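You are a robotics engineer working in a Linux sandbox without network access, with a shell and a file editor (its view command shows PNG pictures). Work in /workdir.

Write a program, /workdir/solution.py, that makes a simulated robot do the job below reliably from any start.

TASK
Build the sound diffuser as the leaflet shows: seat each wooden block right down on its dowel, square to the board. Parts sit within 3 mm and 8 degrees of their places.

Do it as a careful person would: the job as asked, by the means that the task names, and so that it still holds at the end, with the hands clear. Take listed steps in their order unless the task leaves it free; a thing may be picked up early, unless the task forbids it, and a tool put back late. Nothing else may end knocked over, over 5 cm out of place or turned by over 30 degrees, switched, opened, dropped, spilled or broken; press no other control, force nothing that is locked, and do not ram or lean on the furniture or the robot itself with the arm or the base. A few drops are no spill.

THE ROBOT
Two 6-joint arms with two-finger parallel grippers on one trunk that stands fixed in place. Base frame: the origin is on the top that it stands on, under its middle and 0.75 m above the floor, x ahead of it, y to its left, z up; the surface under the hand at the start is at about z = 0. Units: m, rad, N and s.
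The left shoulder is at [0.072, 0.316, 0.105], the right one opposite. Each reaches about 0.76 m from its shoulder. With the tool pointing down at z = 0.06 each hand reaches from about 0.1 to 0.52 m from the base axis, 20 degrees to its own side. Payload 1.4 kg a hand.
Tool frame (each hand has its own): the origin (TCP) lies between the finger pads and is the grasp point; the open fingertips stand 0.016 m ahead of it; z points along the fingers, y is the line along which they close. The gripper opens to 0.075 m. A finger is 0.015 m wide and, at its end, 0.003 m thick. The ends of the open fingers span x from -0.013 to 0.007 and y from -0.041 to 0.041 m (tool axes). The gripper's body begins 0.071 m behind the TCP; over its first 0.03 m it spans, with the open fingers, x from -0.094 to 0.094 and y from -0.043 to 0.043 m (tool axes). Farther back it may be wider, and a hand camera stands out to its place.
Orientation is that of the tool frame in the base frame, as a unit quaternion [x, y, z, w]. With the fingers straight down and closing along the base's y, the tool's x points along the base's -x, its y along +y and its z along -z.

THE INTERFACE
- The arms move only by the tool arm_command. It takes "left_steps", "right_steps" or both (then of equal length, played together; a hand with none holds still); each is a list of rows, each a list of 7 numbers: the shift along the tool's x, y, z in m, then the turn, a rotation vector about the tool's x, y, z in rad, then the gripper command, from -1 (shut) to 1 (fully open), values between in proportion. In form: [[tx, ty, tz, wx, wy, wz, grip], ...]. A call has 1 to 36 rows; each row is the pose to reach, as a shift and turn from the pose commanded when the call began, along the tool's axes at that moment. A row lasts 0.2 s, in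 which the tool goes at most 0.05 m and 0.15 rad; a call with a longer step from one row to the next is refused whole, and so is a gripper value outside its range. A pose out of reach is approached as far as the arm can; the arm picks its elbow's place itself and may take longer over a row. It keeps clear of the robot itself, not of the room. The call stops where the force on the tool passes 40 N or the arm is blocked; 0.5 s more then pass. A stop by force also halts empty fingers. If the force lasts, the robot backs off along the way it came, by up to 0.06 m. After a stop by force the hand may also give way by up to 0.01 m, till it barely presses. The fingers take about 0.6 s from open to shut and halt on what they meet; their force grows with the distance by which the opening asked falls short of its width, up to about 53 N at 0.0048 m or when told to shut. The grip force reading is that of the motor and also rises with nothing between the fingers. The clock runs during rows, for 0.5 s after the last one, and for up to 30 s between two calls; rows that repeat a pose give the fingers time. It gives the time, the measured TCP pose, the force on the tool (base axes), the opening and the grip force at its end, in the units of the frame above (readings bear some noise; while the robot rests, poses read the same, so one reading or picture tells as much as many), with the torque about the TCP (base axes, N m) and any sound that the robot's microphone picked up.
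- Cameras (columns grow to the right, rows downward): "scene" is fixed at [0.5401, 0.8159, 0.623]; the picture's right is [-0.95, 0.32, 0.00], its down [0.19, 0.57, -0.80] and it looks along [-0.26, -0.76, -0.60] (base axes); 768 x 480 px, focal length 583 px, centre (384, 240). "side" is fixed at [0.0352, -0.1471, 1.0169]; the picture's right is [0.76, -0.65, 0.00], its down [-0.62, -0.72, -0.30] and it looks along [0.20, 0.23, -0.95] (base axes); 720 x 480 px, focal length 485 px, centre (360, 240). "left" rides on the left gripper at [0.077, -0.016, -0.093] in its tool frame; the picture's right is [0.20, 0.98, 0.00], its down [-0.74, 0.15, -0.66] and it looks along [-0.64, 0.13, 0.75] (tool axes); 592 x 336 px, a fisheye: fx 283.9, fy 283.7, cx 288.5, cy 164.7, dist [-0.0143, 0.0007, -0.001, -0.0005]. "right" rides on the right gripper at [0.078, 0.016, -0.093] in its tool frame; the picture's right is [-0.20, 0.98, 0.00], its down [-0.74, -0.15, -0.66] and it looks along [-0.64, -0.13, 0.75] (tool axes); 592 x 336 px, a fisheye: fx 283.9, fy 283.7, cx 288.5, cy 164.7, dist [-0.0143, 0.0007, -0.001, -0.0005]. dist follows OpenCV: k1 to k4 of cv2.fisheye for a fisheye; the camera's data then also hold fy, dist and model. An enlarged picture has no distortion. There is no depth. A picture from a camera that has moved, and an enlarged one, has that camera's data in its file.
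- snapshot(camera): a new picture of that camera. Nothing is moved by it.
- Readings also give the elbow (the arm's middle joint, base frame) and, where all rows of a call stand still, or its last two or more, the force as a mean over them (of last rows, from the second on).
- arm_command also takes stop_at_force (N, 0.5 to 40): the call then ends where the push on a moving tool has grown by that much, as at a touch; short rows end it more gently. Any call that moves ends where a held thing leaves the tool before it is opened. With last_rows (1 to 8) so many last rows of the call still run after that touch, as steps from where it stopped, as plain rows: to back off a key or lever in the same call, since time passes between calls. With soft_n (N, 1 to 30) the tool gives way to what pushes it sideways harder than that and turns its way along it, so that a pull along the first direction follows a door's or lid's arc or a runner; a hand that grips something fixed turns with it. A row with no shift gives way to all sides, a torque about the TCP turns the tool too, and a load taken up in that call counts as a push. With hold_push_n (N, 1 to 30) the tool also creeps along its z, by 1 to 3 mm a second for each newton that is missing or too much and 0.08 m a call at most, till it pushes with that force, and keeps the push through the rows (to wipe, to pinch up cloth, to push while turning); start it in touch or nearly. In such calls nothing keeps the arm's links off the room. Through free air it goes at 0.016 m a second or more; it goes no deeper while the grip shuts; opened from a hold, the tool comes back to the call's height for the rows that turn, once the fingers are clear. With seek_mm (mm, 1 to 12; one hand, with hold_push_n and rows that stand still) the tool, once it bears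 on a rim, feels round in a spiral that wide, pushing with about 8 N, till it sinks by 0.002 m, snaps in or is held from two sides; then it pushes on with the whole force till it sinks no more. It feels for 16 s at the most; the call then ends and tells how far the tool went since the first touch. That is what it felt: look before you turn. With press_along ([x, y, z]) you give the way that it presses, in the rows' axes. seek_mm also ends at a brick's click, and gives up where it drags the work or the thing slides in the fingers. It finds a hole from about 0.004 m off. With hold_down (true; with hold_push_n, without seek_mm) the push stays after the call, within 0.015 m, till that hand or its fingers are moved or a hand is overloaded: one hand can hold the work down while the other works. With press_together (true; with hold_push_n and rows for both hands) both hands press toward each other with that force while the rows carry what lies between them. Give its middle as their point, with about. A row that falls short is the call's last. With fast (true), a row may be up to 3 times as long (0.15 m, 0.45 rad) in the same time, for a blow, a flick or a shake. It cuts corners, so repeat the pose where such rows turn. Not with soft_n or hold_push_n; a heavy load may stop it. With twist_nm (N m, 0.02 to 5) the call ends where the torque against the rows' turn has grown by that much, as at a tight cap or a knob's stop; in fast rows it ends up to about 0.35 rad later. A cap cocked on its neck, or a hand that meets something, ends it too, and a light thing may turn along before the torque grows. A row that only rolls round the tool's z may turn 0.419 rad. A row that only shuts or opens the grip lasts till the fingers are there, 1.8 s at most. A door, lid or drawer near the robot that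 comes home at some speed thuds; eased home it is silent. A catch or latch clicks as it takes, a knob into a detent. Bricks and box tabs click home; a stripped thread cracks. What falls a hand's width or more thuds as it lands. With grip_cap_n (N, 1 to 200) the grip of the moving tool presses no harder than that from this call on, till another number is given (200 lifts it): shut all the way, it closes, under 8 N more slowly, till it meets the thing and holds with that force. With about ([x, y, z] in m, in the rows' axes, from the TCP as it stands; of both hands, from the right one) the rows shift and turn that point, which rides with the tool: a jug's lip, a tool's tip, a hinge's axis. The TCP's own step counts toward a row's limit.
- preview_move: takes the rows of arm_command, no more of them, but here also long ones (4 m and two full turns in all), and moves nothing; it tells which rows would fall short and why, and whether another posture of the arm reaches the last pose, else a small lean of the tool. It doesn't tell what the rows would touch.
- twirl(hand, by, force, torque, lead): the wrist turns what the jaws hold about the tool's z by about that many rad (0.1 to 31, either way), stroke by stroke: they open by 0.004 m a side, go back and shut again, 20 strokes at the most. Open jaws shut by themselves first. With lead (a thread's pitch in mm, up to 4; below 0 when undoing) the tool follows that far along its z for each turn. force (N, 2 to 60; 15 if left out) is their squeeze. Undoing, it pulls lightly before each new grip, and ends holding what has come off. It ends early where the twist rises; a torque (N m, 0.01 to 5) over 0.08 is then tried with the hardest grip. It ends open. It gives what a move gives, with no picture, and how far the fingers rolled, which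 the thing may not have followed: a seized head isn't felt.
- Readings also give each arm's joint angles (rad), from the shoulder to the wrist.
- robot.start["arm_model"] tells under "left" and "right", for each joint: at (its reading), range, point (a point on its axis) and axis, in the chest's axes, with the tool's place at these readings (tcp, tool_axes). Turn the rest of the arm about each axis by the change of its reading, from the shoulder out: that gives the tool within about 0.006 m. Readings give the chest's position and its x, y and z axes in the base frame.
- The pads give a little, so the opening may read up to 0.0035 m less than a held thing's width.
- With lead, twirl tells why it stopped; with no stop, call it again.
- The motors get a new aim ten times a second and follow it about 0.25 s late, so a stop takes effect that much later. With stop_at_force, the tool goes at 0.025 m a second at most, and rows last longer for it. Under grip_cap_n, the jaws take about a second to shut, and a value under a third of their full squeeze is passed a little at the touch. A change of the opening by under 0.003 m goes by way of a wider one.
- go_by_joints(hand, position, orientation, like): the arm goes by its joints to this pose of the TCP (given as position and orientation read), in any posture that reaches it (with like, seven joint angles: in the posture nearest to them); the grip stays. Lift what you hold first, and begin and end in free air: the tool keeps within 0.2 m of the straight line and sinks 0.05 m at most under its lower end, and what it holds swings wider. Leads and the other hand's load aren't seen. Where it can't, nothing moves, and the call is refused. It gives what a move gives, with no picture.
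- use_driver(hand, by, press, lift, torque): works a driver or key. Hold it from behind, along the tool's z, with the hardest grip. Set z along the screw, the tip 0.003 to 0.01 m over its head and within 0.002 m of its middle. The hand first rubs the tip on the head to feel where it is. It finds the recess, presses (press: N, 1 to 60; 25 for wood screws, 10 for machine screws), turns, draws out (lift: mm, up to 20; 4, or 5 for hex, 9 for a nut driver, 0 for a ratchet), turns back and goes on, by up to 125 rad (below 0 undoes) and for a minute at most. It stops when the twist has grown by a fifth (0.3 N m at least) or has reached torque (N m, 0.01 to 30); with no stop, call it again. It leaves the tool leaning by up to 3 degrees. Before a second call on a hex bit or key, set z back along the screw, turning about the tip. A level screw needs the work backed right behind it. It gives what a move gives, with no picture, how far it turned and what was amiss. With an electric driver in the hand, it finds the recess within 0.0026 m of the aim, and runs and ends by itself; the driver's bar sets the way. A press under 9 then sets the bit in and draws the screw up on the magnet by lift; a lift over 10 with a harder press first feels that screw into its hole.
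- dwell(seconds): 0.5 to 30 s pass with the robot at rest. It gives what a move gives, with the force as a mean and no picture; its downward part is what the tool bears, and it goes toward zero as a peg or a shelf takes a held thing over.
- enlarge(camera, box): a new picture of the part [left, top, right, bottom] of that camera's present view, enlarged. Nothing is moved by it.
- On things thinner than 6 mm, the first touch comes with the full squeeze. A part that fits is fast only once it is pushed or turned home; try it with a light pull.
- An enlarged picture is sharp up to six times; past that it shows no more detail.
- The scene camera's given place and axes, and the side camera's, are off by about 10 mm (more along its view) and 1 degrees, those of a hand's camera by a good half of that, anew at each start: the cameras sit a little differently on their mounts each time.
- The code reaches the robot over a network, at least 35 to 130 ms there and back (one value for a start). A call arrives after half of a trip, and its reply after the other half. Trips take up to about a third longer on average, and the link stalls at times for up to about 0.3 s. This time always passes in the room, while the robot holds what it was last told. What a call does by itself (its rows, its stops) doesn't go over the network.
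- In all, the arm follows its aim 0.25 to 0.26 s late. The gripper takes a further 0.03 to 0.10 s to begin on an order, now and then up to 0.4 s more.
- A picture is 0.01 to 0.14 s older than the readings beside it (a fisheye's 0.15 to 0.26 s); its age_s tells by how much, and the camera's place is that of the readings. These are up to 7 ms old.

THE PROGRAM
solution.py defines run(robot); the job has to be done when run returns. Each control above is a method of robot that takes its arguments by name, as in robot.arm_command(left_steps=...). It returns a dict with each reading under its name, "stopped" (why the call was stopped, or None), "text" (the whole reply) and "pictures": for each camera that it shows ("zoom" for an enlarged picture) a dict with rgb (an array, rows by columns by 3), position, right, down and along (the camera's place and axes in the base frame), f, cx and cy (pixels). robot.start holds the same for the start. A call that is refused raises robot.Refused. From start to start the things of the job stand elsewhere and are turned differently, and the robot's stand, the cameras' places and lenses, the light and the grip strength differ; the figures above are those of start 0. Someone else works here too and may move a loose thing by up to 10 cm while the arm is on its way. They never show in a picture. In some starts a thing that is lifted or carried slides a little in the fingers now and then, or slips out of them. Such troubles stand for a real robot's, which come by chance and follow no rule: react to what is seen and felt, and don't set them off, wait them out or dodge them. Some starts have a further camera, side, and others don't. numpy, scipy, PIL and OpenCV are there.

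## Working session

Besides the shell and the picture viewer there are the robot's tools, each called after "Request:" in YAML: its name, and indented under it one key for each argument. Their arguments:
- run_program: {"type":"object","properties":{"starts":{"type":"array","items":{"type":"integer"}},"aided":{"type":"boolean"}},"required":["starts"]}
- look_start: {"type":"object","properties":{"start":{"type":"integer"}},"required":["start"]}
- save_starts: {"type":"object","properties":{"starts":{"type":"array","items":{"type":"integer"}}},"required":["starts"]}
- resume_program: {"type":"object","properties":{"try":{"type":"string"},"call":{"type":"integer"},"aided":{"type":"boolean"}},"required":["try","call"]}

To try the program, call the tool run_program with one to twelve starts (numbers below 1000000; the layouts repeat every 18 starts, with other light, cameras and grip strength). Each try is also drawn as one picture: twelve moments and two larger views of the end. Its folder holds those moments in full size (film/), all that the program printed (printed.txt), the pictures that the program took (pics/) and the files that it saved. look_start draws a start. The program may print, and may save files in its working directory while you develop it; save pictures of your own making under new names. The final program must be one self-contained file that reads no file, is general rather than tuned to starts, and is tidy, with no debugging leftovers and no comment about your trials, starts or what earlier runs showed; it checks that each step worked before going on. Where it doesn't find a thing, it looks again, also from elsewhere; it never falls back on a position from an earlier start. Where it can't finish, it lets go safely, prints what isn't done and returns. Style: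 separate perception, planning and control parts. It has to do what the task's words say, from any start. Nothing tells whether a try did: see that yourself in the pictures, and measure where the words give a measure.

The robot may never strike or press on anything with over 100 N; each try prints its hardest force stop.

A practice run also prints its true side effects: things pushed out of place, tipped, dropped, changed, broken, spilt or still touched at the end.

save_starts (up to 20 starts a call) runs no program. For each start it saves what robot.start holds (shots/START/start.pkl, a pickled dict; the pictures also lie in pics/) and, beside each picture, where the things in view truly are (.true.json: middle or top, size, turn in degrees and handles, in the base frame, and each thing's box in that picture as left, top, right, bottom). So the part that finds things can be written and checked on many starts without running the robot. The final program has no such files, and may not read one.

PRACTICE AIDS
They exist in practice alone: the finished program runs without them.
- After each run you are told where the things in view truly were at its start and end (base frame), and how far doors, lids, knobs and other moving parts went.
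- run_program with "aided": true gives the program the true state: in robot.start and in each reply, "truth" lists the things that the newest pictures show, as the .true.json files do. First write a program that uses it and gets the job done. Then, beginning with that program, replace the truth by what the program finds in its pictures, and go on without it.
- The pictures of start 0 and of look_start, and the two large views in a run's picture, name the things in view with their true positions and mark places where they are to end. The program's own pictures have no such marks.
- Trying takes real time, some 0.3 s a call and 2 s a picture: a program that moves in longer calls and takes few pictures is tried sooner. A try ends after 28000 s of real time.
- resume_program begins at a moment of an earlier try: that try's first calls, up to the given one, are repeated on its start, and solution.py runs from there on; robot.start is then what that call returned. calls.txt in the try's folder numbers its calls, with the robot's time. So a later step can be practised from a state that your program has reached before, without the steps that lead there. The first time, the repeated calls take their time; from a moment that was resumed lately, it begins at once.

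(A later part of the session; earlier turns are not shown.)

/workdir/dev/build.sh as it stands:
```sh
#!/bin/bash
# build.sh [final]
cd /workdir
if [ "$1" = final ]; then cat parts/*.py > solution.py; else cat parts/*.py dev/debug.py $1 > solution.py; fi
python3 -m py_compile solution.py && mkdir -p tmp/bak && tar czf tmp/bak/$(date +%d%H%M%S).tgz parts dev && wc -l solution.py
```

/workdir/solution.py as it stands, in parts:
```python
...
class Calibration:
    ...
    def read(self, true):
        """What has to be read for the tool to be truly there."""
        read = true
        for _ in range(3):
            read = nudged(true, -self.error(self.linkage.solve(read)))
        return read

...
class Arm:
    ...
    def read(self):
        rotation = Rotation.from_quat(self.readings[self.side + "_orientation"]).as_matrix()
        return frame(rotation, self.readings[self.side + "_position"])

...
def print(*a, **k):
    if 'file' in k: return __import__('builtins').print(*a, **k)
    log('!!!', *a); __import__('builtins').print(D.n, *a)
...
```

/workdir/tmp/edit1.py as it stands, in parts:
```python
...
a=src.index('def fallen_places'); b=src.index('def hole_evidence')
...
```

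```bash
cd /workdir && dev/build.sh final && cp solution.py tmp/final_v2.py && sed -n 1,330p solution.py
```

```text
2421 solution.py
"""Builds the sound diffuser of the leaflet: thirteen wooden blocks, each seated on its dowel.

The parts of this file, in order: what is known beforehand, geometry, the arms as models, perception,
planning, control and the job itself. Lengths are in metres and poses are 4 x 4 matrices. The "room"
frame is the base frame as the cameras see it, tied to the board.
"""
import itertools
from functools import partial

import cv2
import numpy as np
from scipy import ndimage
from scipy.linalg import block_diag
from scipy.sparse.csgraph import dijkstra
from scipy.spatial.transform import Rotation

# ======================================================================================
# The kit and the robot
# ======================================================================================

WIDTH = 0.040
LENGTHS = {"short": 0.030, "medium": 0.055, "long": 0.080, "longest": 0.105}  # the leaflet's order
PLAN = (("long", "medium", "longest", None),  # the leaflet's view from above, red strip at the bottom
        (None, "short", "long", "longest"),
        ("medium", "longest", "short", "long"),
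        ("short", "long", None, "medium"))
PITCH = 0.0416
BOARD_SIDE, BOARD_TOP = 0.196, 0.018
DOWEL_RADIUS, DOWEL_TOP, DOWEL_CHAMFER = 0.0048, 0.0337, 0.0012
STRIP = (-0.0953, -0.0868, -0.0503, 0.0503)  # x from, to, y from, to on the board
BEVEL = 0.0006
CELLS = {(i, j): np.array([(1.5 - i) * PITCH, (1.5 - j) * PITCH])
         for i in range(4) for j in range(4) if PLAN[i][j]}

SIDES = {"left": 1.0, "right": -1.0}
FULL_OPENING = 0.075
TIP = 0.016  # how far the fingertips stand ahead of the TCP


# ======================================================================================
# Geometry. Most of these take one pose or an array of poses.
# ======================================================================================

UP = np.array([0.0, 0.0, 1.0])


def turn(vector):
    return Rotation.from_rotvec(np.array(vector, float)).as_matrix()


def turn_of(matrix):
    return Rotation.from_matrix(np.array(matrix[..., :3, :3])).as_rotvec()


def transposed(matrix):
    return np.swapaxes(matrix, -1, -2)


def frame(rotation=np.eye(3), position=(0, 0, 0)):
    pose = np.zeros(np.broadcast_shapes(np.shape(rotation)[:-2], np.shape(position)[:-1]) + (4, 4))
    pose[..., :3, :3], pose[..., :3, 3], pose[..., 3, 3] = rotation, position, 1
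    return pose


def frame_of(axes, position):
    """A pose from three axes that are given to a few digits only."""
    u, _, v = np.linalg.svd(np.column_stack(axes))
    return frame(u @ v, position)


def upright(position, yaw=0.0):
    return frame(turn(UP * yaw), position)


def inverse(pose):
    back = transposed(pose[..., :3, :3])
    return frame(back, -(back @ pose[..., :3, 3:])[..., 0])


def carry(pose, points):
    """Points given in a frame, expressed in that frame's parent."""
    origin = pose[:3, 3] if pose.ndim == 2 else pose[:, None, :3, 3]
    return np.asarray(points) @ transposed(pose[..., :3, :3]) + origin


def nudged(pose, twist):
    """The pose shifted, and turned about its own origin, along the parent's axes."""
    return frame(turn(twist[..., 3:]) @ pose[..., :3, :3], pose[..., :3, 3] + twist[..., :3])


def shifted(pose, shift):
    return frame(pose[..., :3, :3], pose[..., :3, 3] + shift)


def twist_between(start, end):
    rotation = end[..., :3, :3] @ transposed(start[..., :3, :3])
    return np.concatenate([end[..., :3, 3] - start[..., :3, 3], turn_of(rotation)], -1)


def between(start, end, shares):
    """Poses along the straight way from one pose to another."""
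    return nudged(start, np.outer(shares, twist_between(start, end)))


def lever(offset):
    """What a twist about one point of a body comes to about a point this far from it."""
    matrix = np.eye(6)
    matrix[:3, 3:] = np.cross(np.eye(3), offset).T
    return matrix


def doubt(shift, angle):
    """The covariance of a pose from spreads in metres and degrees, each one number or one an axis."""
    return np.diag(np.r_[np.ones(3) * shift, np.radians(np.ones(3) * angle)] ** 2)


def unit(vectors):
    return vectors / np.maximum(np.linalg.norm(vectors, axis=-1, keepdims=True), 1e-12)


def norm(vector):
    return float(np.linalg.norm(vector))


def yaw_of(pose):
    return float(np.arctan2(pose[1, 0], pose[0, 0]))


def lean_of(pose):
    return float(np.arccos(np.clip(pose[2, 2], -1, 1)))


def off_square(angle):
    """An angle's distance from the nearest quarter turn."""
    return (angle + np.pi / 4) % (np.pi / 2) - np.pi / 4


def box_distance(pose, half, points):
    """How far points lie outside a box; negative inside."""
    beyond = np.abs((points - pose[:3, 3]) @ pose[:3, :3]) - half
    return np.linalg.norm(np.maximum(beyond, 0), axis=-1) + np.minimum(beyond.max(-1), 0)


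def box_skin(half):
    """Points on a box's edges and faces."""
    counts = [int(np.ceil(size / 0.0101)) + 1 for size in half]
    points = np.array(list(itertools.product(*[np.linspace(-1, 1, count) for count in counts])))
    return points[np.abs(points).max(1) > 0.999] * half


def box_corners(half):
    return np.array(list(itertools.product((-1, 1), repeat=3))) * half


def behind_box(pose, half, eye, points):
    """Which points the box hides from the eye."""
    start = (eye - pose[:3, 3]) @ pose[:3, :3]
    rays = (points - eye) @ pose[:3, :3]
    rays = np.where(np.abs(rays) < 1e-9, 1e-9, rays)
    near, far = (-half - start) / rays, (half - start) / rays
    enter, leave = np.minimum(near, far).max(-1), np.maximum(near, far).min(-1)
    return (enter < leave) & (enter < 1) & (leave > 0)


# ======================================================================================
# The arms as models: joints, shape, and how the true tool differs from the one that is read
# ======================================================================================


class Linkage:
    """The six joints of one arm: a turret, three joints in an upright plane, a swivel and a roll."""

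    MOVING = [0, 1, 3, 4, 5, 6]

    def __init__(self, model, chest):
        self.rest = np.array(model["at"])[self.MOVING]
        self.limits = np.array(model["range"])[self.MOVING]
        self.points = carry(chest, np.array(model["point"])[self.MOVING])
        self.axes = unit(np.array(model["axis"])[self.MOVING] @ chest[:3, :3].T)
        self.tool = chest @ frame_of(model["tool_axes"], model["tcp"])
        wrist = self.points[5] + self.axes[5] * ((self.points[4] - self.points[5]) @ self.axes[5])
        self.wrist = carry(inverse(self.tool), wrist)
        self.base = self.points[0, :2]
        self.shoulder = np.array([norm(self.points[1, :2] - self.base), self.points[1, 2]])
        self.links = np.linalg.norm(np.diff([*self.points[1:4], wrist], axis=0), axis=1)
        at_rest = self.bends(self.tool)
        self.signs = np.sign(self.bends(self.forward(self.rest + 0.01)[0][0]) - at_rest)
        self.zeros = self.rest - self.signs * at_rest

    def forward(self, angles):
        """For each row of angles: the tool's pose, and a point on each joint's axis and that axis."""
        moved = frame(position=np.zeros((len(np.atleast_2d(angles)), 3)))
        points, axes = [], []
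        for point, axis, change in zip(self.points, self.axes, np.atleast_2d(angles - self.rest).T):
            points.append(moved[:, :3, :3] @ point + moved[:, :3, 3])
            axes.append(moved[:, :3, :3] @ axis)
            rotation = turn(np.outer(change, axis))
            moved = moved @ frame(rotation, point - rotation @ point)
        return moved @ self.tool, np.stack(points, 1), np.stack(axes, 1)

    def bends(self, tools):
        """The joints' geometric angles; the elbow's is zero where the tool is out of reach."""
        upper, fore, hand = self.links
        x, y, z = (tools[..., :3, k] for k in range(3))
        wrist = tools[..., :3, 3] + tools[..., :3, :3] @ self.wrist
        away = wrist[..., :2] - self.base
        turret = np.arctan2(away[..., 1], away[..., 0])
        cos, sin = np.cos(turret), np.sin(turret)
        pitch = np.arctan2(z[..., 0] * cos + z[..., 1] * sin, z[..., 2]) % (2 * np.pi)
        swivel = np.arcsin(np.clip(z[..., 1] * cos - z[..., 0] * sin, -1, 1))
        out = np.linalg.norm(away, axis=-1) - hand * np.sin(pitch) - self.shoulder[0]
        up = wrist[..., 2] - hand * np.cos(pitch) - self.shoulder[1]
        elbow = np.arccos(np.clip((out ** 2 + up ** 2 - upper ** 2 - fore ** 2) / (2 * upper * fore), -1, 1))
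        shoulder = np.arctan2(out, up) - np.arctan2(fore * np.sin(elbow), upper + fore * np.cos(elbow))
        pivot = np.stack([np.cos(pitch) * cos, np.cos(pitch) * sin, -np.sin(pitch)], -1)
        roll = np.arctan2((pivot * y).sum(-1), (pivot * x).sum(-1))
        return np.stack([turret, shoulder, elbow, pitch - shoulder - elbow, swivel, roll], -1)

    def solve(self, tools):
        return self.bends(tools) * self.signs + self.zeros

    def slack(self, angles):
        """How many radians a posture is from the nearest end of a joint, or from a stretched elbow."""
        ends = np.minimum(angles - self.limits[:, 0], self.limits[:, 1] - angles).min(-1)
        bends = (angles - self.zeros) * self.signs
        return np.minimum(ends, np.minimum((bends[..., 2] - 0.3) / 2, 1.2 - np.abs(bends[..., 4])))


def gripper_balls(opening, side):
    """Balls (x, y, z, radius) in the tool frame that cover the fingers, the gripper and its camera."""
    balls = []
    for z in (0.014, 0.008, 0.0, -0.01, -0.022, -0.036, -0.052, -0.068):
        radius = np.interp(z, (-0.07, -0.04, -0.012, TIP), (0.031, 0.019, 0.0074, 0.004)) / 2
        ends = -0.004 - 0.95 * (TIP - z) + radius, 0.0065 - radius
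        for x in np.linspace(*ends, 2 + int((ends[1] - ends[0]) / (0.008 + 1.5 * radius))):
            balls += [(x, sign * (opening / 2 + radius), z, radius) for sign in (-1, 1)]
        if radius > 0.005:  # the finger's outer ridge
            balls += [(0.002, sign * (opening / 2 + 2 * radius - 0.004), z, 0.004) for sign in (-1, 1)]
    balls += [(x, sign * (opening / 2 + y), z, 0.008) for sign in (-1, 1) for y in (0.008, 0.02)
              for x, z in ((-0.057, -0.045), (-0.072, -0.051), (-0.088, -0.055))]  # where the fingers flare out
    balls += [(x, y, -0.087, 0.017) for x in (-0.078, -0.05, -0.023, 0.004) for y in (-0.04, -0.014, 0.014, 0.04)]
    balls += [(x, -0.01 * side, -0.12, 0.014) for x in (0.01, 0.035, 0.06)]
    balls += [(0.089, -0.017 * side, -0.112, 0.027), (-0.044, 0, -0.13, 0.042), (-0.044, 0, -0.18, 0.06)]
    return np.array(balls)


def balls_along(starts, ends, count, radius):
    points = starts[:, None] + np.linspace(0, 1, count)[:, None] * (ends - starts)[:, None]
    return np.concatenate([points, np.full(points.shape[:2] + (1,), radius)], -1)


class Calibration:
    """Learns from located pictures where the tool truly is when the joints read given angles.

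    The difference is put down to offsets and sag of the joints, to the place of the arm's base and of
    the camera, and to a small remainder that holds only near the last picture.
    """

    SPREADS = np.r_[np.radians([1.2, 1.2, 1.2, 3, 3, 3]), np.radians([2, 2, 3, 3]),
                    [0.01] * 3, np.radians([1] * 3), [0.0015] * 3, np.radians([0.7] * 3),
                    [0.0008] * 3, np.radians([0.2] * 3)]
    PICTURE_NOISE = doubt(0.0003, 0.08)

    def __init__(self, linkage):
        self.linkage = linkage
        self.causes = np.zeros(len(self.SPREADS))
        self.covariance = np.diag(self.SPREADS ** 2)
        self.last_angles = linkage.rest

    def effects(self, angles):
        """For each row of angles: the tool's twist for a unit of each cause."""
        tools, points, axes = self.linkage.forward(angles)
        tcp = tools[:, None, :3, 3]
        base_axes, tool_axes = np.broadcast_to(np.eye(3), (len(tools), 3, 3)), transposed(tools[:, :3, :3])

        def slide(along):
            return np.concatenate([along, 0 * along], -1)

        def swing(about, at):
            return np.concatenate([np.cross(about, tcp - at), about], -1)

        joints = swing(axes, points)
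        sag = joints[:, 1:5] * joints[:, 1:5, 2:3]
        return transposed(np.concatenate([joints, sag, slide(base_axes), swing(base_axes, points[:, :1]),
                                          slide(tool_axes), swing(tool_axes, tcp),
                                          slide(base_axes), swing(base_axes, tcp)], 1))

    def error(self, angles):
        return (self.effects(angles) @ self.causes).reshape(np.shape(angles))

    def true(self, read):
        return nudged(read, self.error(self.linkage.solve(read)))

    def read(self, true):
        """What has to be read for the tool to be truly there."""
        read = true
        for _ in range(3):
            read = nudged(true, -self.error(self.linkage.solve(read)))
        return read

    def arrive(self, angles):
        """Let the remainder fade with the way from the last picture, and give the tool's covariance."""
        kept = np.exp(-norm(angles - self.last_angles) / 0.8 - 0.05)
        fade = np.r_[np.ones(len(self.causes) - 6), [kept] * 6]
        self.causes *= fade
        self.covariance = self.covariance * np.outer(fade, fade) + np.diag((1 - fade ** 2) * self.SPREADS ** 2)
        self.last_angles = angles
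        effects = self.effects(angles)[0]
        return effects @ self.covariance @ effects.T + self.PICTURE_NOISE

    def learn(self, before, after, twist):
        """Take in that a picture moved the tool by this twist and narrowed its covariance."""
        gain = self.covariance @ self.effects(self.last_angles)[0].T @ np.linalg.inv(before)
        self.causes += gain @ twist
        self.covariance -= gain @ (before - after) @ gain.T


# ======================================================================================
# Perception: pictures, shapes, and fitting the one to the other
# ======================================================================================


class View:
    """A picture with its camera, whose pose is `given` as the robot reports it and `pose` as fitted."""

    FISHEYE_RIM = 1.05  # radians from the axis; farther out the picture is black

    def __init__(self, picture):
        self.picture = picture
        self.rgb = np.asarray(picture["rgb"])
```

```bash
cd /workdir && cat parts/45_choosing.py
```

```text
# ======================================================================================
# Planning: which block goes where next, and in which hand
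# ======================================================================================

DETOUR = 5.0  # the strain that is worth setting a block down and gripping it anew
TILT_STRAINS = 0.5 * ((TILTS[:, None] - 0.3) / 0.4) ** 2
MIDDLE = np.array([0.24, 0.0])  # a part of the table that both hands reach well


def gap_to(block, poses, others):
    """The gap between a block at each of these poses and the nearest of some other blocks."""
    points = carry(poses, box_skin(block.half))
    return np.min([box_distance(other.pose, other.half, points).min(1) for other in others]
                  + [np.ones(len(poses))], axis=0)


def way_in(room, block, cell):
    """Three shifts from a seat: a roomy gate, a stop beside the neighbours, and a stop right over it; or None.

    The block comes down a little aside, away from its neighbours, as low as they let it.
    """
    seat = room.board.seat(cell, block.length)
    neighbours = [other for other in room.blocks if other is not block and norm(other.pose[:2, 3] - seat[:2, 3]) < 0.09]
    if gap_to(block, seat[None], neighbours)[0] < -0.004:
        return None
    rises = np.arange(DOWEL_CLEAR, 0.13, 0.005)
    options = []
    for x, y in itertools.product((-1, 0, 1), repeat=2):
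        aside = seat[:3, :3] @ [x, y, 0]
        near, far = (gap_to(block, shifted(seat, np.outer(rises, UP) + size * aside), neighbours)
                     for size in (0.004, 0.012))
        stop = max(np.flatnonzero(near < 0.0045), default=-1) + 1
        roomy = [(k, 0.012) for k in range(stop + 3, len(rises)) if (far[stop:] > 0.0045).all() and far[k] > 0.011]
        roomy += [(k, 0.004) for k in range(stop + 3, len(rises)) if near[k] > 0.011]
        if roomy:
            gate, size = min(roomy)
            options.append((3 * stop + gate + 0.1 * norm(aside), rises[gate] * UP + size * aside,
                            rises[stop] * UP + 0.004 * aside, rises[stop] * UP))
    return min(options, key=lambda option: option[0])[1:] if options else None


class Move:
    """One block taken by one hand and set down again, on a cell of the board or on the table."""

    def __init__(self, strain, arm, block, grip, goal, cell=None):
        self.strain, self.arm, self.block, self.grip, self.goal, self.cell = strain, arm, block, grip, goal, cell


class Push(Move):
    """One block slid along the table by the shut fingers, which stay behind it as the grip says."""


def worst_strain(stops):
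    """For each of the tool's poses, the most strain over some stops: pairs of a space and an array of poses."""
    strain = np.zeros(stops[0][1].shape[:-2])
    for space, tools in stops:
        able = np.isfinite(strain)
        if able.any():
            strain[able] = np.maximum(strain[able], space.strain(tools[able], least=0.002))
    return strain


def easiest(moves):
    return min((move for move in moves if np.isfinite(move.strain)), key=lambda move: move.strain, default=None)


class Chooser:
    """Weighs grips for taking and for setting down. Strains come as arrays by attitude and quarter turn."""

    def __init__(self, room, arms):
        self.room, self.arms = room, arms
        self.unseats = False  # whether seated blocks may be taken off again to get at a fallen one
        self.shunted, self.pushes_left = [], 8

    def handling(self, arm, tools, *without):
        """The strain of coming to each of these poses, of shutting the fingers there and of lifting a block."""
        wide, shut = (Space(self.room, arm, opening, without=without) for opening in (OPEN, WIDTH))
        return worst_strain([(wide, tools), (wide, backed(tools, HOVER / 2)), (wide, backed(tools, HOVER)),
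                             (shut, tools), (shut, shifted(tools, UP * LIFT))])

    def taking(self, arm, block, pose, *without):
        strain = self.handling(arm, pose @ grips_on(block), block, *without)
        return strain + TILT_STRAINS if block.stands else strain

    def can_take(self, block, pose, onward=(0, 0), without=()):
        """Whether a hand can grip the block there in an attitude whose onward strain, given by hand, is finite."""
        return any(np.isfinite(self.taking(arm, block, pose, *without).min(1) + strains).any()
                   for arm, strains in zip(self.arms, onward))

    def seating(self, arm, block, cell):
        tools, shifts = self.room.board.seat(cell, block.length) @ grips_on(block), way_in(self.room, block, cell)
        if shifts is None:
            return np.full(tools.shape[:2], np.inf)
        stops = [tools, backed(tools, HOVER / 2)] + [shifted(tools, shift) for shift in shifts]
        return Space(self.room, arm, AJAR, without=(block,)).strain(np.array(stops), wanted=0.009).max(0) + TILT_STRAINS

    @staticmethod
    def join(arm, block, taking, setting, goal, cell=None):
        """The least strained move with one attitude at both ends."""
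        total = taking.min(1) + setting.min(1)
        attitude = total.argmin()
        quarter = taking[attitude].argmin()
        goal = goal @ QUARTERS[setting[attitude].argmin() - quarter]
        return Move(total[attitude], arm, block, grips_on(block)[attitude, quarter], goal, cell)

    def next_move(self, kind):
        """A move that stands a fallen block up, seats one of this kind, or gets one nearer to that; or None."""
        for block in self.room.loose():
            move = None if block.stands else self.righting(block)
            if move is not None:
                return move
        blocks = [block for block in self.room.loose(kind) if block.stands]
        move = self.seating_move(blocks, self.room.open_cells(kind))
        for block in blocks:
            move = move or self.making_room(block, partial(self.can_take, block, block.pose, (0, 0)))
        return move

    def seating_move(self, blocks, cells):
        """The first move of the easiest way to share these blocks out to these cells; or None."""
        if not blocks:
            return None
        taking = {(arm, block): self.taking(arm, block, block.pose) for arm in self.arms for block in blocks}
        seating = {(arm, cell): self.seating(arm, blocks[0], cell) for arm in self.arms for cell in cells}
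        moves = {(block, cell): min((self.join(arm, block, taking[arm, block], seating[arm, cell],
                                               self.room.board.seat(cell, block.length), cell) for arm in self.arms),
                                    key=lambda move: move.strain) for block in blocks for cell in cells}
        pairs = min((list(zip(blocks, order)) for order in itertools.permutations(cells)),
                    key=lambda pairs: sum(min(moves[pair].strain, 2 * DETOUR) for pair in pairs))
        for block, cell in sorted(pairs, key=lambda pair: (moves[pair].strain > DETOUR, pair[1][0])):
            options = [moves[block, cell]]
            if options[0].strain > DETOUR:
                options += self.relays(block, taking, {arm: seating[arm, cell] for arm in self.arms})
            if easiest(options):
                return easiest(options)
        return None

    def spots(self, block, near, count, room=0.045):
        """Places on the table with so much room round them, a spread of those nearest to a point."""
        places = table_grid(0.02, (0.14, 0.46, -0.45, 0.55)).reshape(-1, 3) + UP * 0.01
        gaps = np.min([box_distance(*box, places) for box in self.room.boxes(block)]
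                      + [self.room.vague_distance(places) - 0.015], axis=0)
        worth = 3 * np.minimum(gaps, room + 0.035) - np.linalg.norm(places[:, :2] - near, axis=1)
        worth[gaps < room] = -np.inf
        found = []
        while len(found) < count and np.isfinite(worth.max()):
            found.append(places[worth.argmax(), :2])
            worth[np.linalg.norm(places[:, :2] - found[-1], axis=1) < 0.05] = -np.inf
        return found

    def standing_poses(self, block, near, count, yaws=(0, np.pi / 4)):
        return [upright([*spot, block.length / 2], yaw) for spot in self.spots(block, near, count) for yaw in yaws]

    def resting_poses(self, block, near):
        """Free poses for the block on the table, standing and lying, turned every way."""
        yaws = np.arange(12) * np.pi / 6
        lying = [upright([*spot, WIDTH / 2], yaw) @ frame(turn([0, np.pi / 2, 0]))
                 for spot in self.spots(block, near, 6, norm(block.half[1:]) + 0.017) for yaw in yaws]
        return np.array(self.standing_poses(block, near, 8, yaws) + lying).reshape(-1, 4, 4)

    def righting(self, block, depth=2):
        """A move that stands a block on the table, lays it so that a hand then can, or frees it for that; or None."""
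        grips, rests = grips_on(block), self.resting_poses(block, (MIDDLE + block.pose[:2, 3]) / 2)
        standing = rests[:, 2, 2] > 0.5
        if not standing.any():
            return None
        setting = {arm: np.array([self.handling(arm, rests @ grip, block) for grip in grips[:, 0]])
                   for arm in self.arms}
        onward = np.min([strain + strain[:, standing].min(1, keepdims=True) for strain in setting.values()],
                        axis=(0, 1))
        onward = np.where(standing, 0, onward + 2.0)
        moves = []
        for arm in self.arms:
            taking = self.taking(arm, block, block.pose)
            total = taking.min(1, keepdims=True) + setting[arm] + onward
            attitude, rest = np.unravel_index(total.argmin(), total.shape)
            quarter = taking[attitude].argmin()
            moves.append(Move(total.min(), arm, block, grips[attitude, quarter], rests[rest] @ QUARTERS[-quarter]))
        onward = [(setting[arm] + onward).min(1) for arm in self.arms]
        return (easiest(moves) or self.making_room(block, partial(self.can_take, block, block.pose, onward), depth)
                or self.pushing(block, onward) or self.making_room(block, partial(self.pushing, block, onward), depth))

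    def setting_down(self, arm):
        """A move that puts the held block on the table as it is gripped, standing if it can be; or None."""
        rests = self.resting_poses(arm.held, (arm.pose[:2, 3] + arm.linkage.base) / 2 + [0.05, 0])
        if not len(rests):
            return None
        goals = (rests[:, None] @ QUARTERS).reshape(-1, 4, 4)
        strains = self.handling(arm, goals @ arm.grip) + DETOUR * (goals[:, 2, 2] < 0.5)
        strains += np.linalg.norm(goals[:, :2, 3] - arm.pose[:2, 3], axis=1)
        return easiest([Move(strains.min(), arm, arm.held, arm.grip, goals[strains.argmin()])])

    def relays(self, block, taking, seating):
        """Moves to spots on the table from which a hand can then seat the block."""
        moves = []
        for spot in self.standing_poses(block, MIDDLE, 8):
            there = {arm: self.taking(arm, block, spot) for arm in self.arms}
            onward = min((there[arm].min(1) + seating[arm].min(1)).min() for arm in self.arms)
            for arm in self.arms:
                moves.append(self.join(arm, block, taking[arm, block], there[arm], spot))
                moves[-1].strain += onward + 2.0
        return moves

    def making_room(self, block, possible, depth=2):
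        """A move that takes away one of the fewest blocks without which a hand gets at this one; or None.

        `possible` tells whether it does, given the blocks to do without.
        """
        gaps = {other: norm(other.pose[:2, 3] - block.pose[:2, 3]) for other in self.room.bodies(block)[1:]
                if self.shunted.count(other) < 2 and (other.cell is None or self.unseats)}
        near = [other for other in gaps if gaps[other] < 0.3]
        if depth == 0 or possible([]) or not possible(near):
            return None
        for other in sorted(near, key=lambda other: (other.cell is None, -gaps[other])):
            if possible([each for each in near if each is not other]):
                near.remove(other)
        for other in sorted(near, key=lambda other: -other.top[2]):
            move = self.shunting(other, block) if other.stands else self.righting(other, depth - 1)
            if move is not None:
                self.shunted.append(move.block)
                return move
        return None

    def shunting(self, block, away_from):
        """A move that stands a standing block elsewhere, away from another; or None."""
        spots = [spot for spot in self.standing_poses(block, MIDDLE, 12)
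                 if norm(spot[:2, 3] - away_from.pose[:2, 3]) > 0.16]
        taking = {arm: self.taking(arm, block, block.pose) for arm in self.arms}
        return easiest(self.join(arm, block, taking[arm], self.taking(arm, block, spot), spot)
                       for arm in self.arms for spot in spots)

    def way_out(self, block, way, onward, without):
        """How far a block has to slide this way till it lies free and a hand can take it; None if that is barred."""
        def gaps(pose):
            points = carry(pose, box_skin(block.half))
            return np.array([min(box_distance(*box, points).min() for box in self.room.boxes(block, *without)),
                             self.room.vague_distance(points).min()])

        least = np.minimum(gaps(block.pose), 0) - [0.005, 0.022]
        for distance in np.arange(0.02, 0.25, 0.02):
            slid, rest = shifted(block.pose, distance * way), shifted(block.at_rest, distance * way)
            if (gaps(slid) < least).any():
                return None
            if min(*gaps(slid), *gaps(rest)) > 0.005 and self.can_take(block, rest, onward, without):
                return distance
        return None

    def pushing(self, block, onward, without=()):
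        """A push that slides a block which no hand can grip toward where one can; or None."""
        if self.pushes_left == 0:
            return None
        moves = []
        for way in carry(frame(self.room.board.pose[:3, :3]), turn(np.outer(np.arange(8) * np.pi / 4, UP))[:, 0]):
            needed = self.way_out(block, way, onward, without)
            for arm in self.arms if needed else ():
                wide, shut = (Space(self.room, arm, opening, without=without) for opening in (OPEN, 0.0))
                behind = Space(self.room, arm, 0.0, without=(block, *without))
                tools = pushers(block, way, arm.linkage.base)
                strain = worst_strain([(shut, shifted(tools, UP * rise)) for rise in (0, 0.02, 0.05)]
                                      + [(wide, shifted(tools, UP * PUSH_RISE))])
                tools, strain = tools[np.isfinite(strain)], strain[np.isfinite(strain)]
                for distance in np.arange(0.02, needed + 0.01, 0.02) if len(tools) else ():
                    shift = (distance + RUN_UP) * way
                    strain = np.maximum(strain, worst_strain([(behind, shifted(tools, shift))]))
                    total = np.maximum(strain, worst_strain([(wide, shifted(tools, shift + UP * PUSH_RISE))]))
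                    moves.append(Push(total.min() + 20 * needed + 100 * (needed - distance), arm, block,
                                      inverse(block.pose) @ tools[total.argmin()], shifted(block.pose, shift)))
        return easiest(moves)
```

```bash
cd /workdir && cat parts/50_control.py parts/60_job.py
```

```text
# ======================================================================================
# Control: one arm with its gripper and camera
# ======================================================================================


class Setback(Exception):
    """A step did not work; the job takes stock and tries again."""


class Arm:
    """Moves one arm to poses in the room, as its calibration says that they must be read."""

    ROW_SHIFT, ROW_TURN, CALL_ROWS = 0.035, 0.12, 26
    OUT_OF_REACH = "out of reach"
    MOST_FRICTION = 20.0  # newtons; a greater force comes from something that the tool bears on

    def __init__(self, robot, side, readings):
        self.robot, self.side, self.readings = robot, side, readings
        chest = frame_of(readings["chest axes"], readings["chest position"])
        self.linkage = Linkage(readings["arm_model"][side], chest)
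        self.calibration = Calibration(self.linkage)
        self.first_picture = readings["pictures"][side]
        self.mount = inverse(self.read) @ View(self.first_picture).given
        self.lookouts = high_postures(self)
        self.asked_opening = FULL_OPENING
        self.other = None
        self.aim = self.read
        self.held = self.grip = self.first_grip = None
        self.span = WIDTH  # the width of what the fingers are to hold
        self.mishaps = []  # poses of the tool that were aimed at when something went wrong
        self.patience = 1.5  # a pose near more mishaps than this is not tried again

    @property
    def read(self):
        rotation = Rotation.from_quat(self.readings[self.side + "_orientation"]).as_matrix()
        return frame(rotation, self.readings[self.side + "_position"])

    @property
    def angles(self):
        return self.linkage.solve(self.read)

    @property
    def pose(self):
        return self.calibration.true(self.read)

    @property
    def opening(self):
        return self.readings[self.side + "_grip_width"]

    @property
    def grips(self):
        return abs(self.opening - self.span) < 0.004

    @property
    def blank(self):
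        """A view of the hand's camera that only tells which parts of it the gripper leaves free."""
        return self.view_of(self.first_picture, self.read)

    def view_of(self, picture, read):
        """The view of a picture that was taken at this reading."""
        view = View(picture)
        view.pose = self.calibration.true(read) @ self.mount
        Fingers(self.opening).mask_in(view, self.mount, 0.0015)
        return view

    def link_balls(self, count):
        """Balls in the room that cover so many of the links: turret, upper arm and forearm."""
        _, joints, axes = self.linkage.forward(self.angles)
        foot, shoulder, elbow, wrist = np.array([[*self.linkage.base, 0.03]]), joints[:, 1], joints[:, 2], joints[:, 3]
        crook = elbow + 0.055 * unit(np.cross(wrist - elbow, axes[:, 2]))
        links = (foot, shoulder, 2), (shoulder, elbow, 6), (crook, wrist, 6)
        return np.vstack([balls_along(*link, 0.05)[0] for link in links[:count]])

    def balls(self):
        """Balls in the room that cover the whole arm as it stands."""
        gripper = gripper_balls(self.opening, SIDES[self.side])
        gripper[:, :3] = carry(self.pose, gripper[:, :3])
        return np.vstack([gripper, self.link_balls(3)])

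    def rows(self, start, poses):
        """A call's rows through these poses, their turns running on past half a circle."""
        steps = inverse(start) @ poses
        turns = turn_of(steps)
        for before, after in zip(turns, turns[1:]):
            if norm(after - before) > np.pi:
                after -= 2 * np.pi * unit(after)
        grip = np.full(len(steps), 2 * self.asked_opening / FULL_OPENING - 1)
        return {self.side + "_steps": np.column_stack([steps[:, :3, 3], turns, grip]).tolist()}

    def can_follow(self, postures):
        """Whether a way through these postures keeps clear of the robot itself, by its own reckoning."""
        lengths = np.r_[0, np.cumsum(np.linalg.norm(np.diff(postures, axis=0), axis=1))]
        along = np.linspace(0, lengths[-1], 31)[1:]
        poses = self.linkage.forward(np.column_stack([np.interp(along, lengths, joint) for joint in postures.T]))[0]
        try:
            return "would meet" not in self.robot.preview_move(**self.rows(self.read, poses))["text"]
        except self.robot.Refused:
            return True

    def play(self, poses, **options):
        """Send rows through these poses as they are to be read. Gives the reason of a stop, if any."""
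        self.aim = self.read
        for some in np.array_split(poses, -(-len(poses) // self.CALL_ROWS)):
            try:
                reply = self.robot.arm_command(**self.rows(self.aim, some), **options)
            except self.robot.Refused as refusal:
                raise Setback(f"a move of the {self.side} arm was refused: {refusal}") from refusal
            self.readings.update(reply)
            stopped = reply["stopped"] or (self.OUT_OF_REACH if self.OUT_OF_REACH in reply["text"] else None)
            self.aim = self.read if stopped else some[-1]
            if self.held is not None and not self.grips:
                raise Setback(f"the {self.held.kind} block left the {self.side} hand")
            if stopped:
                return stopped
        return None

    def follow(self, postures):
        """Go through postures in free air, easing into and out of each."""
        poses = []
        for start, end in zip(postures, postures[1:]):
            tools = self.linkage.forward(start + np.outer(np.linspace(0, 1, 21), end - start))[0]
            steps = twist_between(tools[:-1], tools[1:]).reshape(-1, 2, 3)
            count = int(1.6 * 20 * (np.linalg.norm(steps, axis=2) / [self.ROW_SHIFT, self.ROW_TURN]).max()) + 2
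            shares = (1 - np.cos(np.linspace(0, np.pi, count + 1)[1:])) / 2
            poses += list(self.linkage.forward(start + np.outer(shares, end - start))[0])
        stopped = self.play(np.array(poses + poses[-1:] * 2))
        if stopped:
            raise Setback(f"the {self.side} arm was stopped on its way: {stopped}")

    def slide(self, goal, pace=0.012, **options):
        """Go straight to a pose, `pace` metres a row. Gives the reason of a stop, if any."""
        start = self.pose
        twist = twist_between(start, goal)
        count = int(max(norm(twist[:3]), 0.2 * norm(twist[3:])) / pace) + 1
        poses = self.calibration.read(between(start, goal, np.arange(1, count + 1) / count))
        return self.play(np.concatenate([poses, poses[[-1, -1]]]), **options)

    def miss(self, goal, point):
        """How far a point of the tool's frame is from where the goal puts it, height counting less
        and every degree of the tool's turn as half a millimetre."""
        pose = self.pose
        shift = (carry(pose, point) - carry(goal, point)) * [1, 1, 0.4]
        return max(norm(shift), 0.03 * norm(twist_between(pose, goal)[3:]))

    def settle(self, goal, within, point=PAD):
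        """Take out by the readings what the joints' friction left of the way, unless something holds the tool."""
        for _ in range(5):
            miss = self.miss(goal, point)
            if miss < within:
                return
            stopped = self.slide(between(self.pose, goal, [0.75 if miss < 0.002 else 1.0])[0])
            if stopped == self.OUT_OF_REACH:
                return
            if stopped:
                raise Setback(f"the {self.side} hand met something: {stopped}")
            if norm(self.readings[self.side + "_force"]) > self.MOST_FRICTION:
                self.relax()
                return

    def relax(self):
        """Take back what was commanded beyond the thing that the tool bears on."""
        self.play(np.array([self.read @ inverse(self.aim) @ self.read]))

    def set_opening(self, opening):
        self.asked_opening = opening
        self.play(np.array([self.read] * 3))


# ======================================================================================
# The job
# ======================================================================================


class Job:
    """Surveys the table, then takes stock and makes one move, round after round, till the blocks are seated."""

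    MOST_ROUNDS = 90
    TABLE = table_grid(0.04, (0.06, 0.58, -0.42, 0.56)).reshape(-1, 3) + UP * 0.03

    def __init__(self, robot):
        readings = dict(robot.start)
        self.arms = [Arm(robot, side, readings) for side in SIDES]
        self.arms[0].other, self.arms[1].other = self.arms[::-1]
        self.room = Room()
        self.eyes = Eyes(robot, self.room, self.arms)
        self.chooser = Chooser(self.room, self.arms)
        self.sweeps, self.balks, self.redone, self.surprises = 0, 0, [], []

    # ---- Getting about

    def space(self, arm):
        return Space(self.room, arm, max(arm.opening, arm.asked_opening), arm.held, arm.grip, (), arm.other.balls())

    def go(self, arm, posture, *onward):
        """Go to a posture, provided that the arm can also go on from there to the further ones."""
        for route in itertools.islice(self.space(arm).routes(arm.angles, posture), 4):
            if arm.can_follow(np.array([*route, *onward])):
                return arm.follow(route)
        raise Setback(f"there is no free way for the {arm.side} arm")

    def go_to(self, arm, *tools):
        self.go(arm, *arm.linkage.solve(arm.calibration.read(np.array(tools))))

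    def park(self, arm):
        """Turn the arm outward, with its upper arm upright over its foot."""
        heading = 0.9 * SIDES[arm.side]
        place = arm.linkage.base + 0.32 * np.array([np.cos(heading), np.sin(heading)])
        rest = arm.linkage.solve(pointing([*place, 0.26], heading, 0.6))
        if norm(arm.angles - rest) > 0.1:
            self.go(arm, rest)

    def tour(self, arm, postures):
        """Visit postures in turn, pausing at each; one that cannot be got to is left out."""
        self.park(arm.other)
        arm.asked_opening = OPEN
        for posture in postures:
            try:
                self.go(arm, posture)
            except Setback as setback:
                print(setback)
            else:
                yield posture

    # ---- Looking round

    def survey(self):
        """Find where the hands' cameras sit, the board and the blocks, from further places if need be."""
        for arm in self.arms:
            arm.asked_opening = OPEN
            outward = unit(np.r_[arm.read[:2, 3] - arm.linkage.base, 0])
            arm.slide(nudged(arm.pose, np.r_[UP * 0.07, np.cross(outward, UP) * 0.45]), pace=0.02)
            self.park(arm)
        parts = self.TABLE, self.TABLE[self.TABLE[:, 1] > -0.08], self.TABLE[self.TABLE[:, 1] < 0.22]
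        fixed_views = [(name, self.eyes.fixed_view(name, part)) for name in self.eyes.fixed for part in parts]
        taken = {arm: [] for arm in self.arms}
        for done in (0, 5, 10):
            for arm in self.arms:
                points = self.TABLE[self.TABLE[:, 1] * SIDES[arm.side] > -0.25]
                postures = viewpoints(self.room, arm, points, done + 5)[done:]
                for _ in self.tour(arm, sorted(postures, key=lambda angles: angles[5])):
                    taken[arm].append((arm.read, self.eyes.hand_view(arm).picture))
                self.park(arm)
            mounts = [find_mount([picture for _, picture in taken[arm]], arm.mount, arm.opening) for arm in self.arms]
            if all(mount is not None for mount in mounts):
                for arm, mount in zip(self.arms, mounts):
                    arm.mount = mount
                hand_views = [(arm, read, arm.view_of(picture, read))
                              for arm in self.arms for read, picture in taken[arm]]
                if self.eyes.take_in([entry for entry in fixed_views if entry[1] is not None], hand_views):
                    return
        raise Setback("the pictures do not show the board and the fingers")

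    def search(self, points, found, count, attempt):
        """Look at some points, with the fixed cameras and with each hand from so many places, which differ
        from one attempt to the next, till `found` says so."""
        self.eyes.glance(points)
        views = []
        for arm in sorted(self.arms, key=lambda arm: norm(arm.linkage.base - points[:, :2].mean(0))):
            if found():
                return
            views.append(self.eyes.look(arm))
            for _ in self.tour(arm, viewpoints(self.room, arm, points, attempt * count)[-count:]):
                views.append(self.eyes.look(arm))
                if found():
                    return
            self.park(arm)
            self.room.seek([view for view in views if view is not None] + self.eyes.glance(points), points)

    def find_lost(self):
        """Search round where each lost block was. One that is not near there counts as missing."""
        for block in self.room.lost():
            for reach in 0.12, 0.2:
                if block.lost and block.searches < 4:
                    round_it = table_grid(reach / 3, (-reach, 1.1 * reach) * 2).reshape(-1, 3)
                    block.searches += 1
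                    self.search(round_it + [*block.pose[:2, 3], 0.02], lambda: not block.lost, 3, block.searches)
            if block.lost and block.cell is None:
                self.room.blocks.remove(block)
            block.lost = False

    def sweep(self):
        """Search the whole table for the missing blocks."""
        self.sweeps += 1
        self.search(self.TABLE, lambda: not self.room.missing(), 4, self.sweeps)

    def inspect(self):
        """Measure the seated blocks anew, from above."""
        tops = np.array([block.top for block in self.room.seated().values()])
        for block in self.room.seated().values():
            block.doubt = doubt([0.0005, 0.0005, 0.001], [0.3, 0.3, 3])
        arm = min(self.arms, key=lambda arm: norm(arm.linkage.base - tops[:, :2].mean(0)))
        for _ in self.tour(arm, viewpoints(self.room, arm, tops, 2)):
            self.eyes.look(arm)

    # ---- Taking and setting down

    def take(self, move):
        """Grip and lift a block. False if it is no longer as it was."""
        arm, block = move.arm, move.block
        planned = block.pose
        self.park(arm.other)
        arm.asked_opening = OPEN
        self.go_to(arm, backed(planned @ move.grip, HOVER), planned @ move.grip)
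        for distance in (0.55 * HOVER, 0.0, None):
            block.loosen(0.003, 4)
            self.eyes.look(arm)
            if block.lost:
                raise Setback(f"the {block.kind} block is not where it was")
            twist = twist_between(planned, block.pose)
            if norm(twist[:3]) > 0.012 or norm(twist[3:]) > 0.15:
                self.surprises.append(block)
                if self.surprises.count(block) > 3:
                    raise Setback(f"the {block.kind} block does not look the same from here")
                return False
            stopped = distance is not None and arm.slide(backed(block.pose @ move.grip, distance), stop_at_force=15)
            if stopped:
                raise Setback(f"the {arm.side} hand did not get to the {block.kind} block: {stopped}")
        arm.settle(block.pose @ move.grip, 0.0012)
        arm.span = 2 * np.abs(move.grip[:3, 1]) @ block.half
        arm.set_opening(0.0)
        if not arm.grips:
            raise Setback(f"the {arm.side} hand did not get the {block.kind} block")
        self.room.hand_out(block)
        arm.held, arm.grip = block, inverse(block.pose) @ arm.pose
        arm.first_grip = arm.grip = shifted(arm.grip, -arm.grip[:3, 1] * (arm.grip[:3, 1] @ arm.grip[:3, 3]))
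        self.eyes.look(arm)
        arm.first_grip = arm.grip
        self.lift(arm)
        return True

    def lift(self, arm):
        """Raise the held block straight up, to where it has room on all sides if that can be had."""
        tools = shifted(arm.pose, np.outer(np.arange(LIFT, 0.14, 0.01), UP))
        space = self.space(arm)
        angles = space.postures(tools)
        gaps = np.where(arm.linkage.slack(angles) > 0.02, space.clearances(angles)[0], -1)
        arm.slide(tools[np.minimum(gaps, 0.008).argmax()], pace=0.008)

    def line_up(self, arm, pose):
        """Bring the held block's foot to where it is in this pose, until a picture shows it there."""
        foot = -UP * arm.held.length / 2
        for _ in range(3):
            arm.settle(pose @ arm.grip, 0.0007, carry(inverse(arm.grip), foot))
            self.eyes.look(arm)
            if arm.miss(pose @ arm.grip, carry(inverse(arm.grip), foot)) < 0.0009:
                return

    def lower(self, arm, pose, pace):
        """Lower the held block to a pose, or till it meets something. Gives how far above it that leaves it."""
        arm.slide(pose @ arm.grip, pace, stop_at_force=15)
        return (arm.pose @ inverse(arm.grip))[2, 3] - pose[2, 3]

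    def seat(self, move):
        arm, goal = move.arm, move.goal
        shifts = way_in(self.room, move.block, move.cell)
        if shifts is None:
            raise Setback(f"something is in the way of the {move.block.kind} block")
        gate, beside, over = shifts
        self.go_to(arm, shifted(goal, gate) @ arm.grip)
        self.eyes.look(arm)
        arm.settle(shifted(goal, gate) @ arm.grip, 0.003)
        if self.lower(arm, shifted(goal, beside), 0.005) > 0.006:
            raise Setback(f"the {move.block.kind} block met something on its way in")
        for trial in (0, 0), (0, 0), (1, 0), (-1, 0), (0, 1), (0, -1):
            aside = 0.0015 * np.array([*trial, 0])
            self.line_up(arm, shifted(goal, over + aside))
            if over[2] > DOWEL_CLEAR + 0.001:
                if self.lower(arm, shifted(goal, UP * DOWEL_CLEAR + aside), 0.004) > over[2] - DOWEL_CLEAR - 0.008:
                    continue
                over = UP * DOWEL_CLEAR
                self.line_up(arm, shifted(goal, over + aside))
            left = self.lower(arm, shifted(goal, aside - UP * 0.004), 0.002) - 0.004
            if 0.0015 < left < 0.011:
                left = self.lower(arm, shifted(goal, -UP * 0.005), 0.002) - 0.005
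            if left < 0.0015:
                return self.let_go(arm, move.cell)
        raise Setback(f"the {move.block.kind} block does not go onto its dowel")

    def put_down(self, move):
        """Set the held block on the table. After balking at three spots, let it go from as low as it gets."""
        arm, goal = move.arm, move.goal
        self.go_to(arm, shifted(goal, UP * LIFT) @ arm.grip, goal @ arm.grip)
        self.eyes.look(arm)
        for start, end, pace in (LIFT, 0.005, 0.005), (0.005, -0.002, 0.002):
            arm.settle(shifted(goal, UP * start) @ arm.grip, 0.002)
            if all(self.lower(arm, shifted(goal, UP * end), pace) > 0.006 for _ in range(2)):
                self.balks += 1
                if self.balks < 4:
                    raise Setback(f"the {move.block.kind} block did not get down to the table")
                break
        self.let_go(arm)

    def let_go(self, arm, cell=None):
        """Open the fingers, back away and look at how the block was left."""
        arm.relax()
        block = arm.held
        block.pose, block.cell = arm.pose @ inverse(arm.grip), cell
        if cell is None:
            block.pose = block.at_rest
            block.loosen(0.005, 6)
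        else:
            square = yaw_of(block.pose) - yaw_of(self.room.board.pose)
            block.pose = self.room.board.seat(cell, block.length) @ upright(np.zeros(3), square)
            block.doubt = doubt([0.0005, 0.0005, 0.001], [0.3, 0.3, 2])
        arm.held, self.balks = None, 0
        self.room.take_back(block)
        arm.set_opening(AJAR)
        arm.slide(backed(arm.pose, 0.7 * HOVER))
        self.eyes.look(arm)

    def push(self, move):
        """Slide a block along with the shut fingers, and leave it to be searched for."""
        arm, block = move.arm, move.block
        start, end = block.pose @ move.grip, move.goal @ move.grip
        self.chooser.pushes_left -= 1
        self.park(arm.other)
        self.go_to(arm, shifted(start, UP * PUSH_RISE), start, end)
        self.eyes.look(arm)
        if block.lost:
            raise Setback(f"the {block.kind} block is not where it was")
        arm.set_opening(0.0)
        for tool in shifted(start, UP * 0.04), start, between(start, end, [0.5])[0], end:
            stopped = arm.slide(tool, 0.005, stop_at_force=15)
            if stopped:
                break
            self.eyes.look(arm)
        block.pose = shifted(block.pose, (arm.pose - start)[:3, 3] * [1, 1, 0])
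        block.lost, block.proven, block.searches = True, False, 0
        arm.slide(shifted(arm.pose, UP * (end[2, 3] + PUSH_RISE - arm.pose[2, 3])))
        if stopped:
            raise Setback(f"the {arm.side} hand was stopped in pushing the {block.kind} block: {stopped}")

    def carry_out(self, move):
        aim = move.block.pose @ move.grip
        try:
            if isinstance(move, Push):
                self.push(move)
            elif self.take(move):
                aim = move.goal @ move.grip
                (self.put_down if move.cell is None else self.seat)(move)
        except Setback:
            if move.arm.held is None or move.arm.grips:
                move.arm.mishaps.append(aim)
            raise

    def free_hand(self, arm):
        """Get a hand empty and clear of things."""
        block = arm.held
        if block is not None and arm.grips:
            self.lift(arm)
            self.eyes.look(arm)
            move = self.chooser.setting_down(arm)
            if move is None:
                raise Setback(f"there is no room to put the {block.kind} block down")
            arm.mishaps.append(move.goal @ move.grip)
            self.put_down(move)
            arm.mishaps.pop()
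            return
        if block is not None:
            block.pose = upright([*(arm.pose @ inverse(arm.grip))[:2, 3], block.length / 2])
            block.lost, block.proven, arm.held = True, False, None
            self.room.take_back(block)
        if arm.asked_opening < AJAR:
            arm.set_opening(AJAR)
        if self.space(arm).clearances(arm.angles[None])[0][0] < 0.012:
            arm.slide(backed(arm.pose, 0.7 * HOVER))

    # ---- The whole

    def take_stock(self):
        """Empty the hands, find what is lost, and count a crooked block as loose if it can be done again."""
        for arm in self.arms:
            self.free_hand(arm)
        self.find_lost()
        if self.room.missing() and not self.sweeps:
            self.sweep()
        for block in self.room.crooked():
            if self.redone.count(block.cell) < 2 and self.chooser.can_take(block, block.pose):
                self.redone.append(block.cell)
                block.cell = None

    def build(self):
        inspected = False
        for _ in range(self.MOST_ROUNDS):
            try:
                self.take_stock()
                kind = next((kind for kind in LENGTHS if self.room.open_cells(kind)), None)
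                move = kind and self.chooser.next_move(kind)
                if move:
                    inspected = False
                    self.carry_out(move)
                elif kind is None and not inspected:
                    inspected = True
                    self.inspect()
                elif kind and self.room.in_doubt(kind) and self.sweeps < (7 if self.chooser.unseats else 3):
                    self.room.forget_unproven(kind)
                    self.sweep()
                elif kind and any(arm.patience < min(len(arm.mishaps), 5) for arm in self.arms):
                    for arm in self.arms:
                        arm.patience += 1
                elif kind and not self.chooser.unseats:
                    self.chooser.unseats = True
                else:
                    return
            except Setback as setback:
                print(setback)

    def finish(self):
        """Leave the hands empty and clear, and tell what is not done."""
        for step, arm in itertools.product((self.free_hand, self.free_hand, self.park), self.arms):
            try:
                step(arm)
            except Setback as setback:
                print(setback)
        faults = [f"no {kind} block in row {i + 1}, column {j + 1}"
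                  for kind in LENGTHS for i, j in self.room.open_cells(kind)]
        faults += [f"the {block.kind} block in row {block.cell[0] + 1}, column {block.cell[1] + 1} sits crooked"
                   for block in self.room.crooked()]
        print("Not done: " + "; ".join(faults) + "." if faults else "All thirteen blocks are seated.")


def run(robot):
    job = Job(robot)
    try:
        job.survey()
        job.build()
    except Setback as setback:
        print(setback)
    job.finish()
```

```bash
cd /workdir && awk 'length>120{print FILENAME": "FNR": "length}' solution.py; python3 -m pyflakes solution.py 2>&1 | head; python3 - <<'E'
import ast,re,collections
src=open('solution.py').read()
t=ast.parse(src)
defs=[]
for n in ast.walk(t):
    if isinstance(n,(ast.FunctionDef,ast.ClassDef)): defs.append(n.name)
    if isinstance(n,ast.Name) and isinstance(n.ctx,ast.Store): defs.append(n.id)
    if isinstance(n,ast.Attribute) and isinstance(n.ctx,ast.Store): defs.append(n.attr)
    if isinstance(n,ast.alias): defs.append((n.asname or n.name).split('.')[0])
loads=collections.Counter()
for n in ast.walk(t):
    if isinstance(n,ast.Name) and isinstance(n.ctx,ast.Load): loads[n.id]+=1
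    if isinstance(n,ast.Attribute) and isinstance(n.ctx,ast.Load): loads[n.attr]+=1
print(sorted({d for d in defs if not loads[d]}))
# unused args
for n in ast.walk(t):
    if isinstance(n,ast.FunctionDef):
        used={m.id for m in ast.walk(n) if isinstance(m,ast.Name)}
        un=[a.arg for a in n.args.args if a.arg not in used and a.arg!='self']
        if un: print(n.name,un)
print(re.findall(r'(?i).*\b(?:trial|start \d|debug|truth|open\(|pickle|todo)\b.*',src))
E
grep -n "print(" solution.py
```

```text
python3.13: No module named pyflakes
['_', '__init__', 'run']
hides ['grow']
outline ['eye', 'pixel']
hides ['eye', 'grow']
['        for trial in (0, 0), (0, 0), (1, 0), (-1, 0), (0, 1), (0, -1):', '            aside = 0.0015 * np.array([*trial, 0])']
2112:                print(setback)
2398:                print(setback)
2406:                print(setback)
2411:        print("Not done: " + "; ".join(faults) + "." if faults else "All thirteen blocks are seated.")
2420:        print(setback)
```

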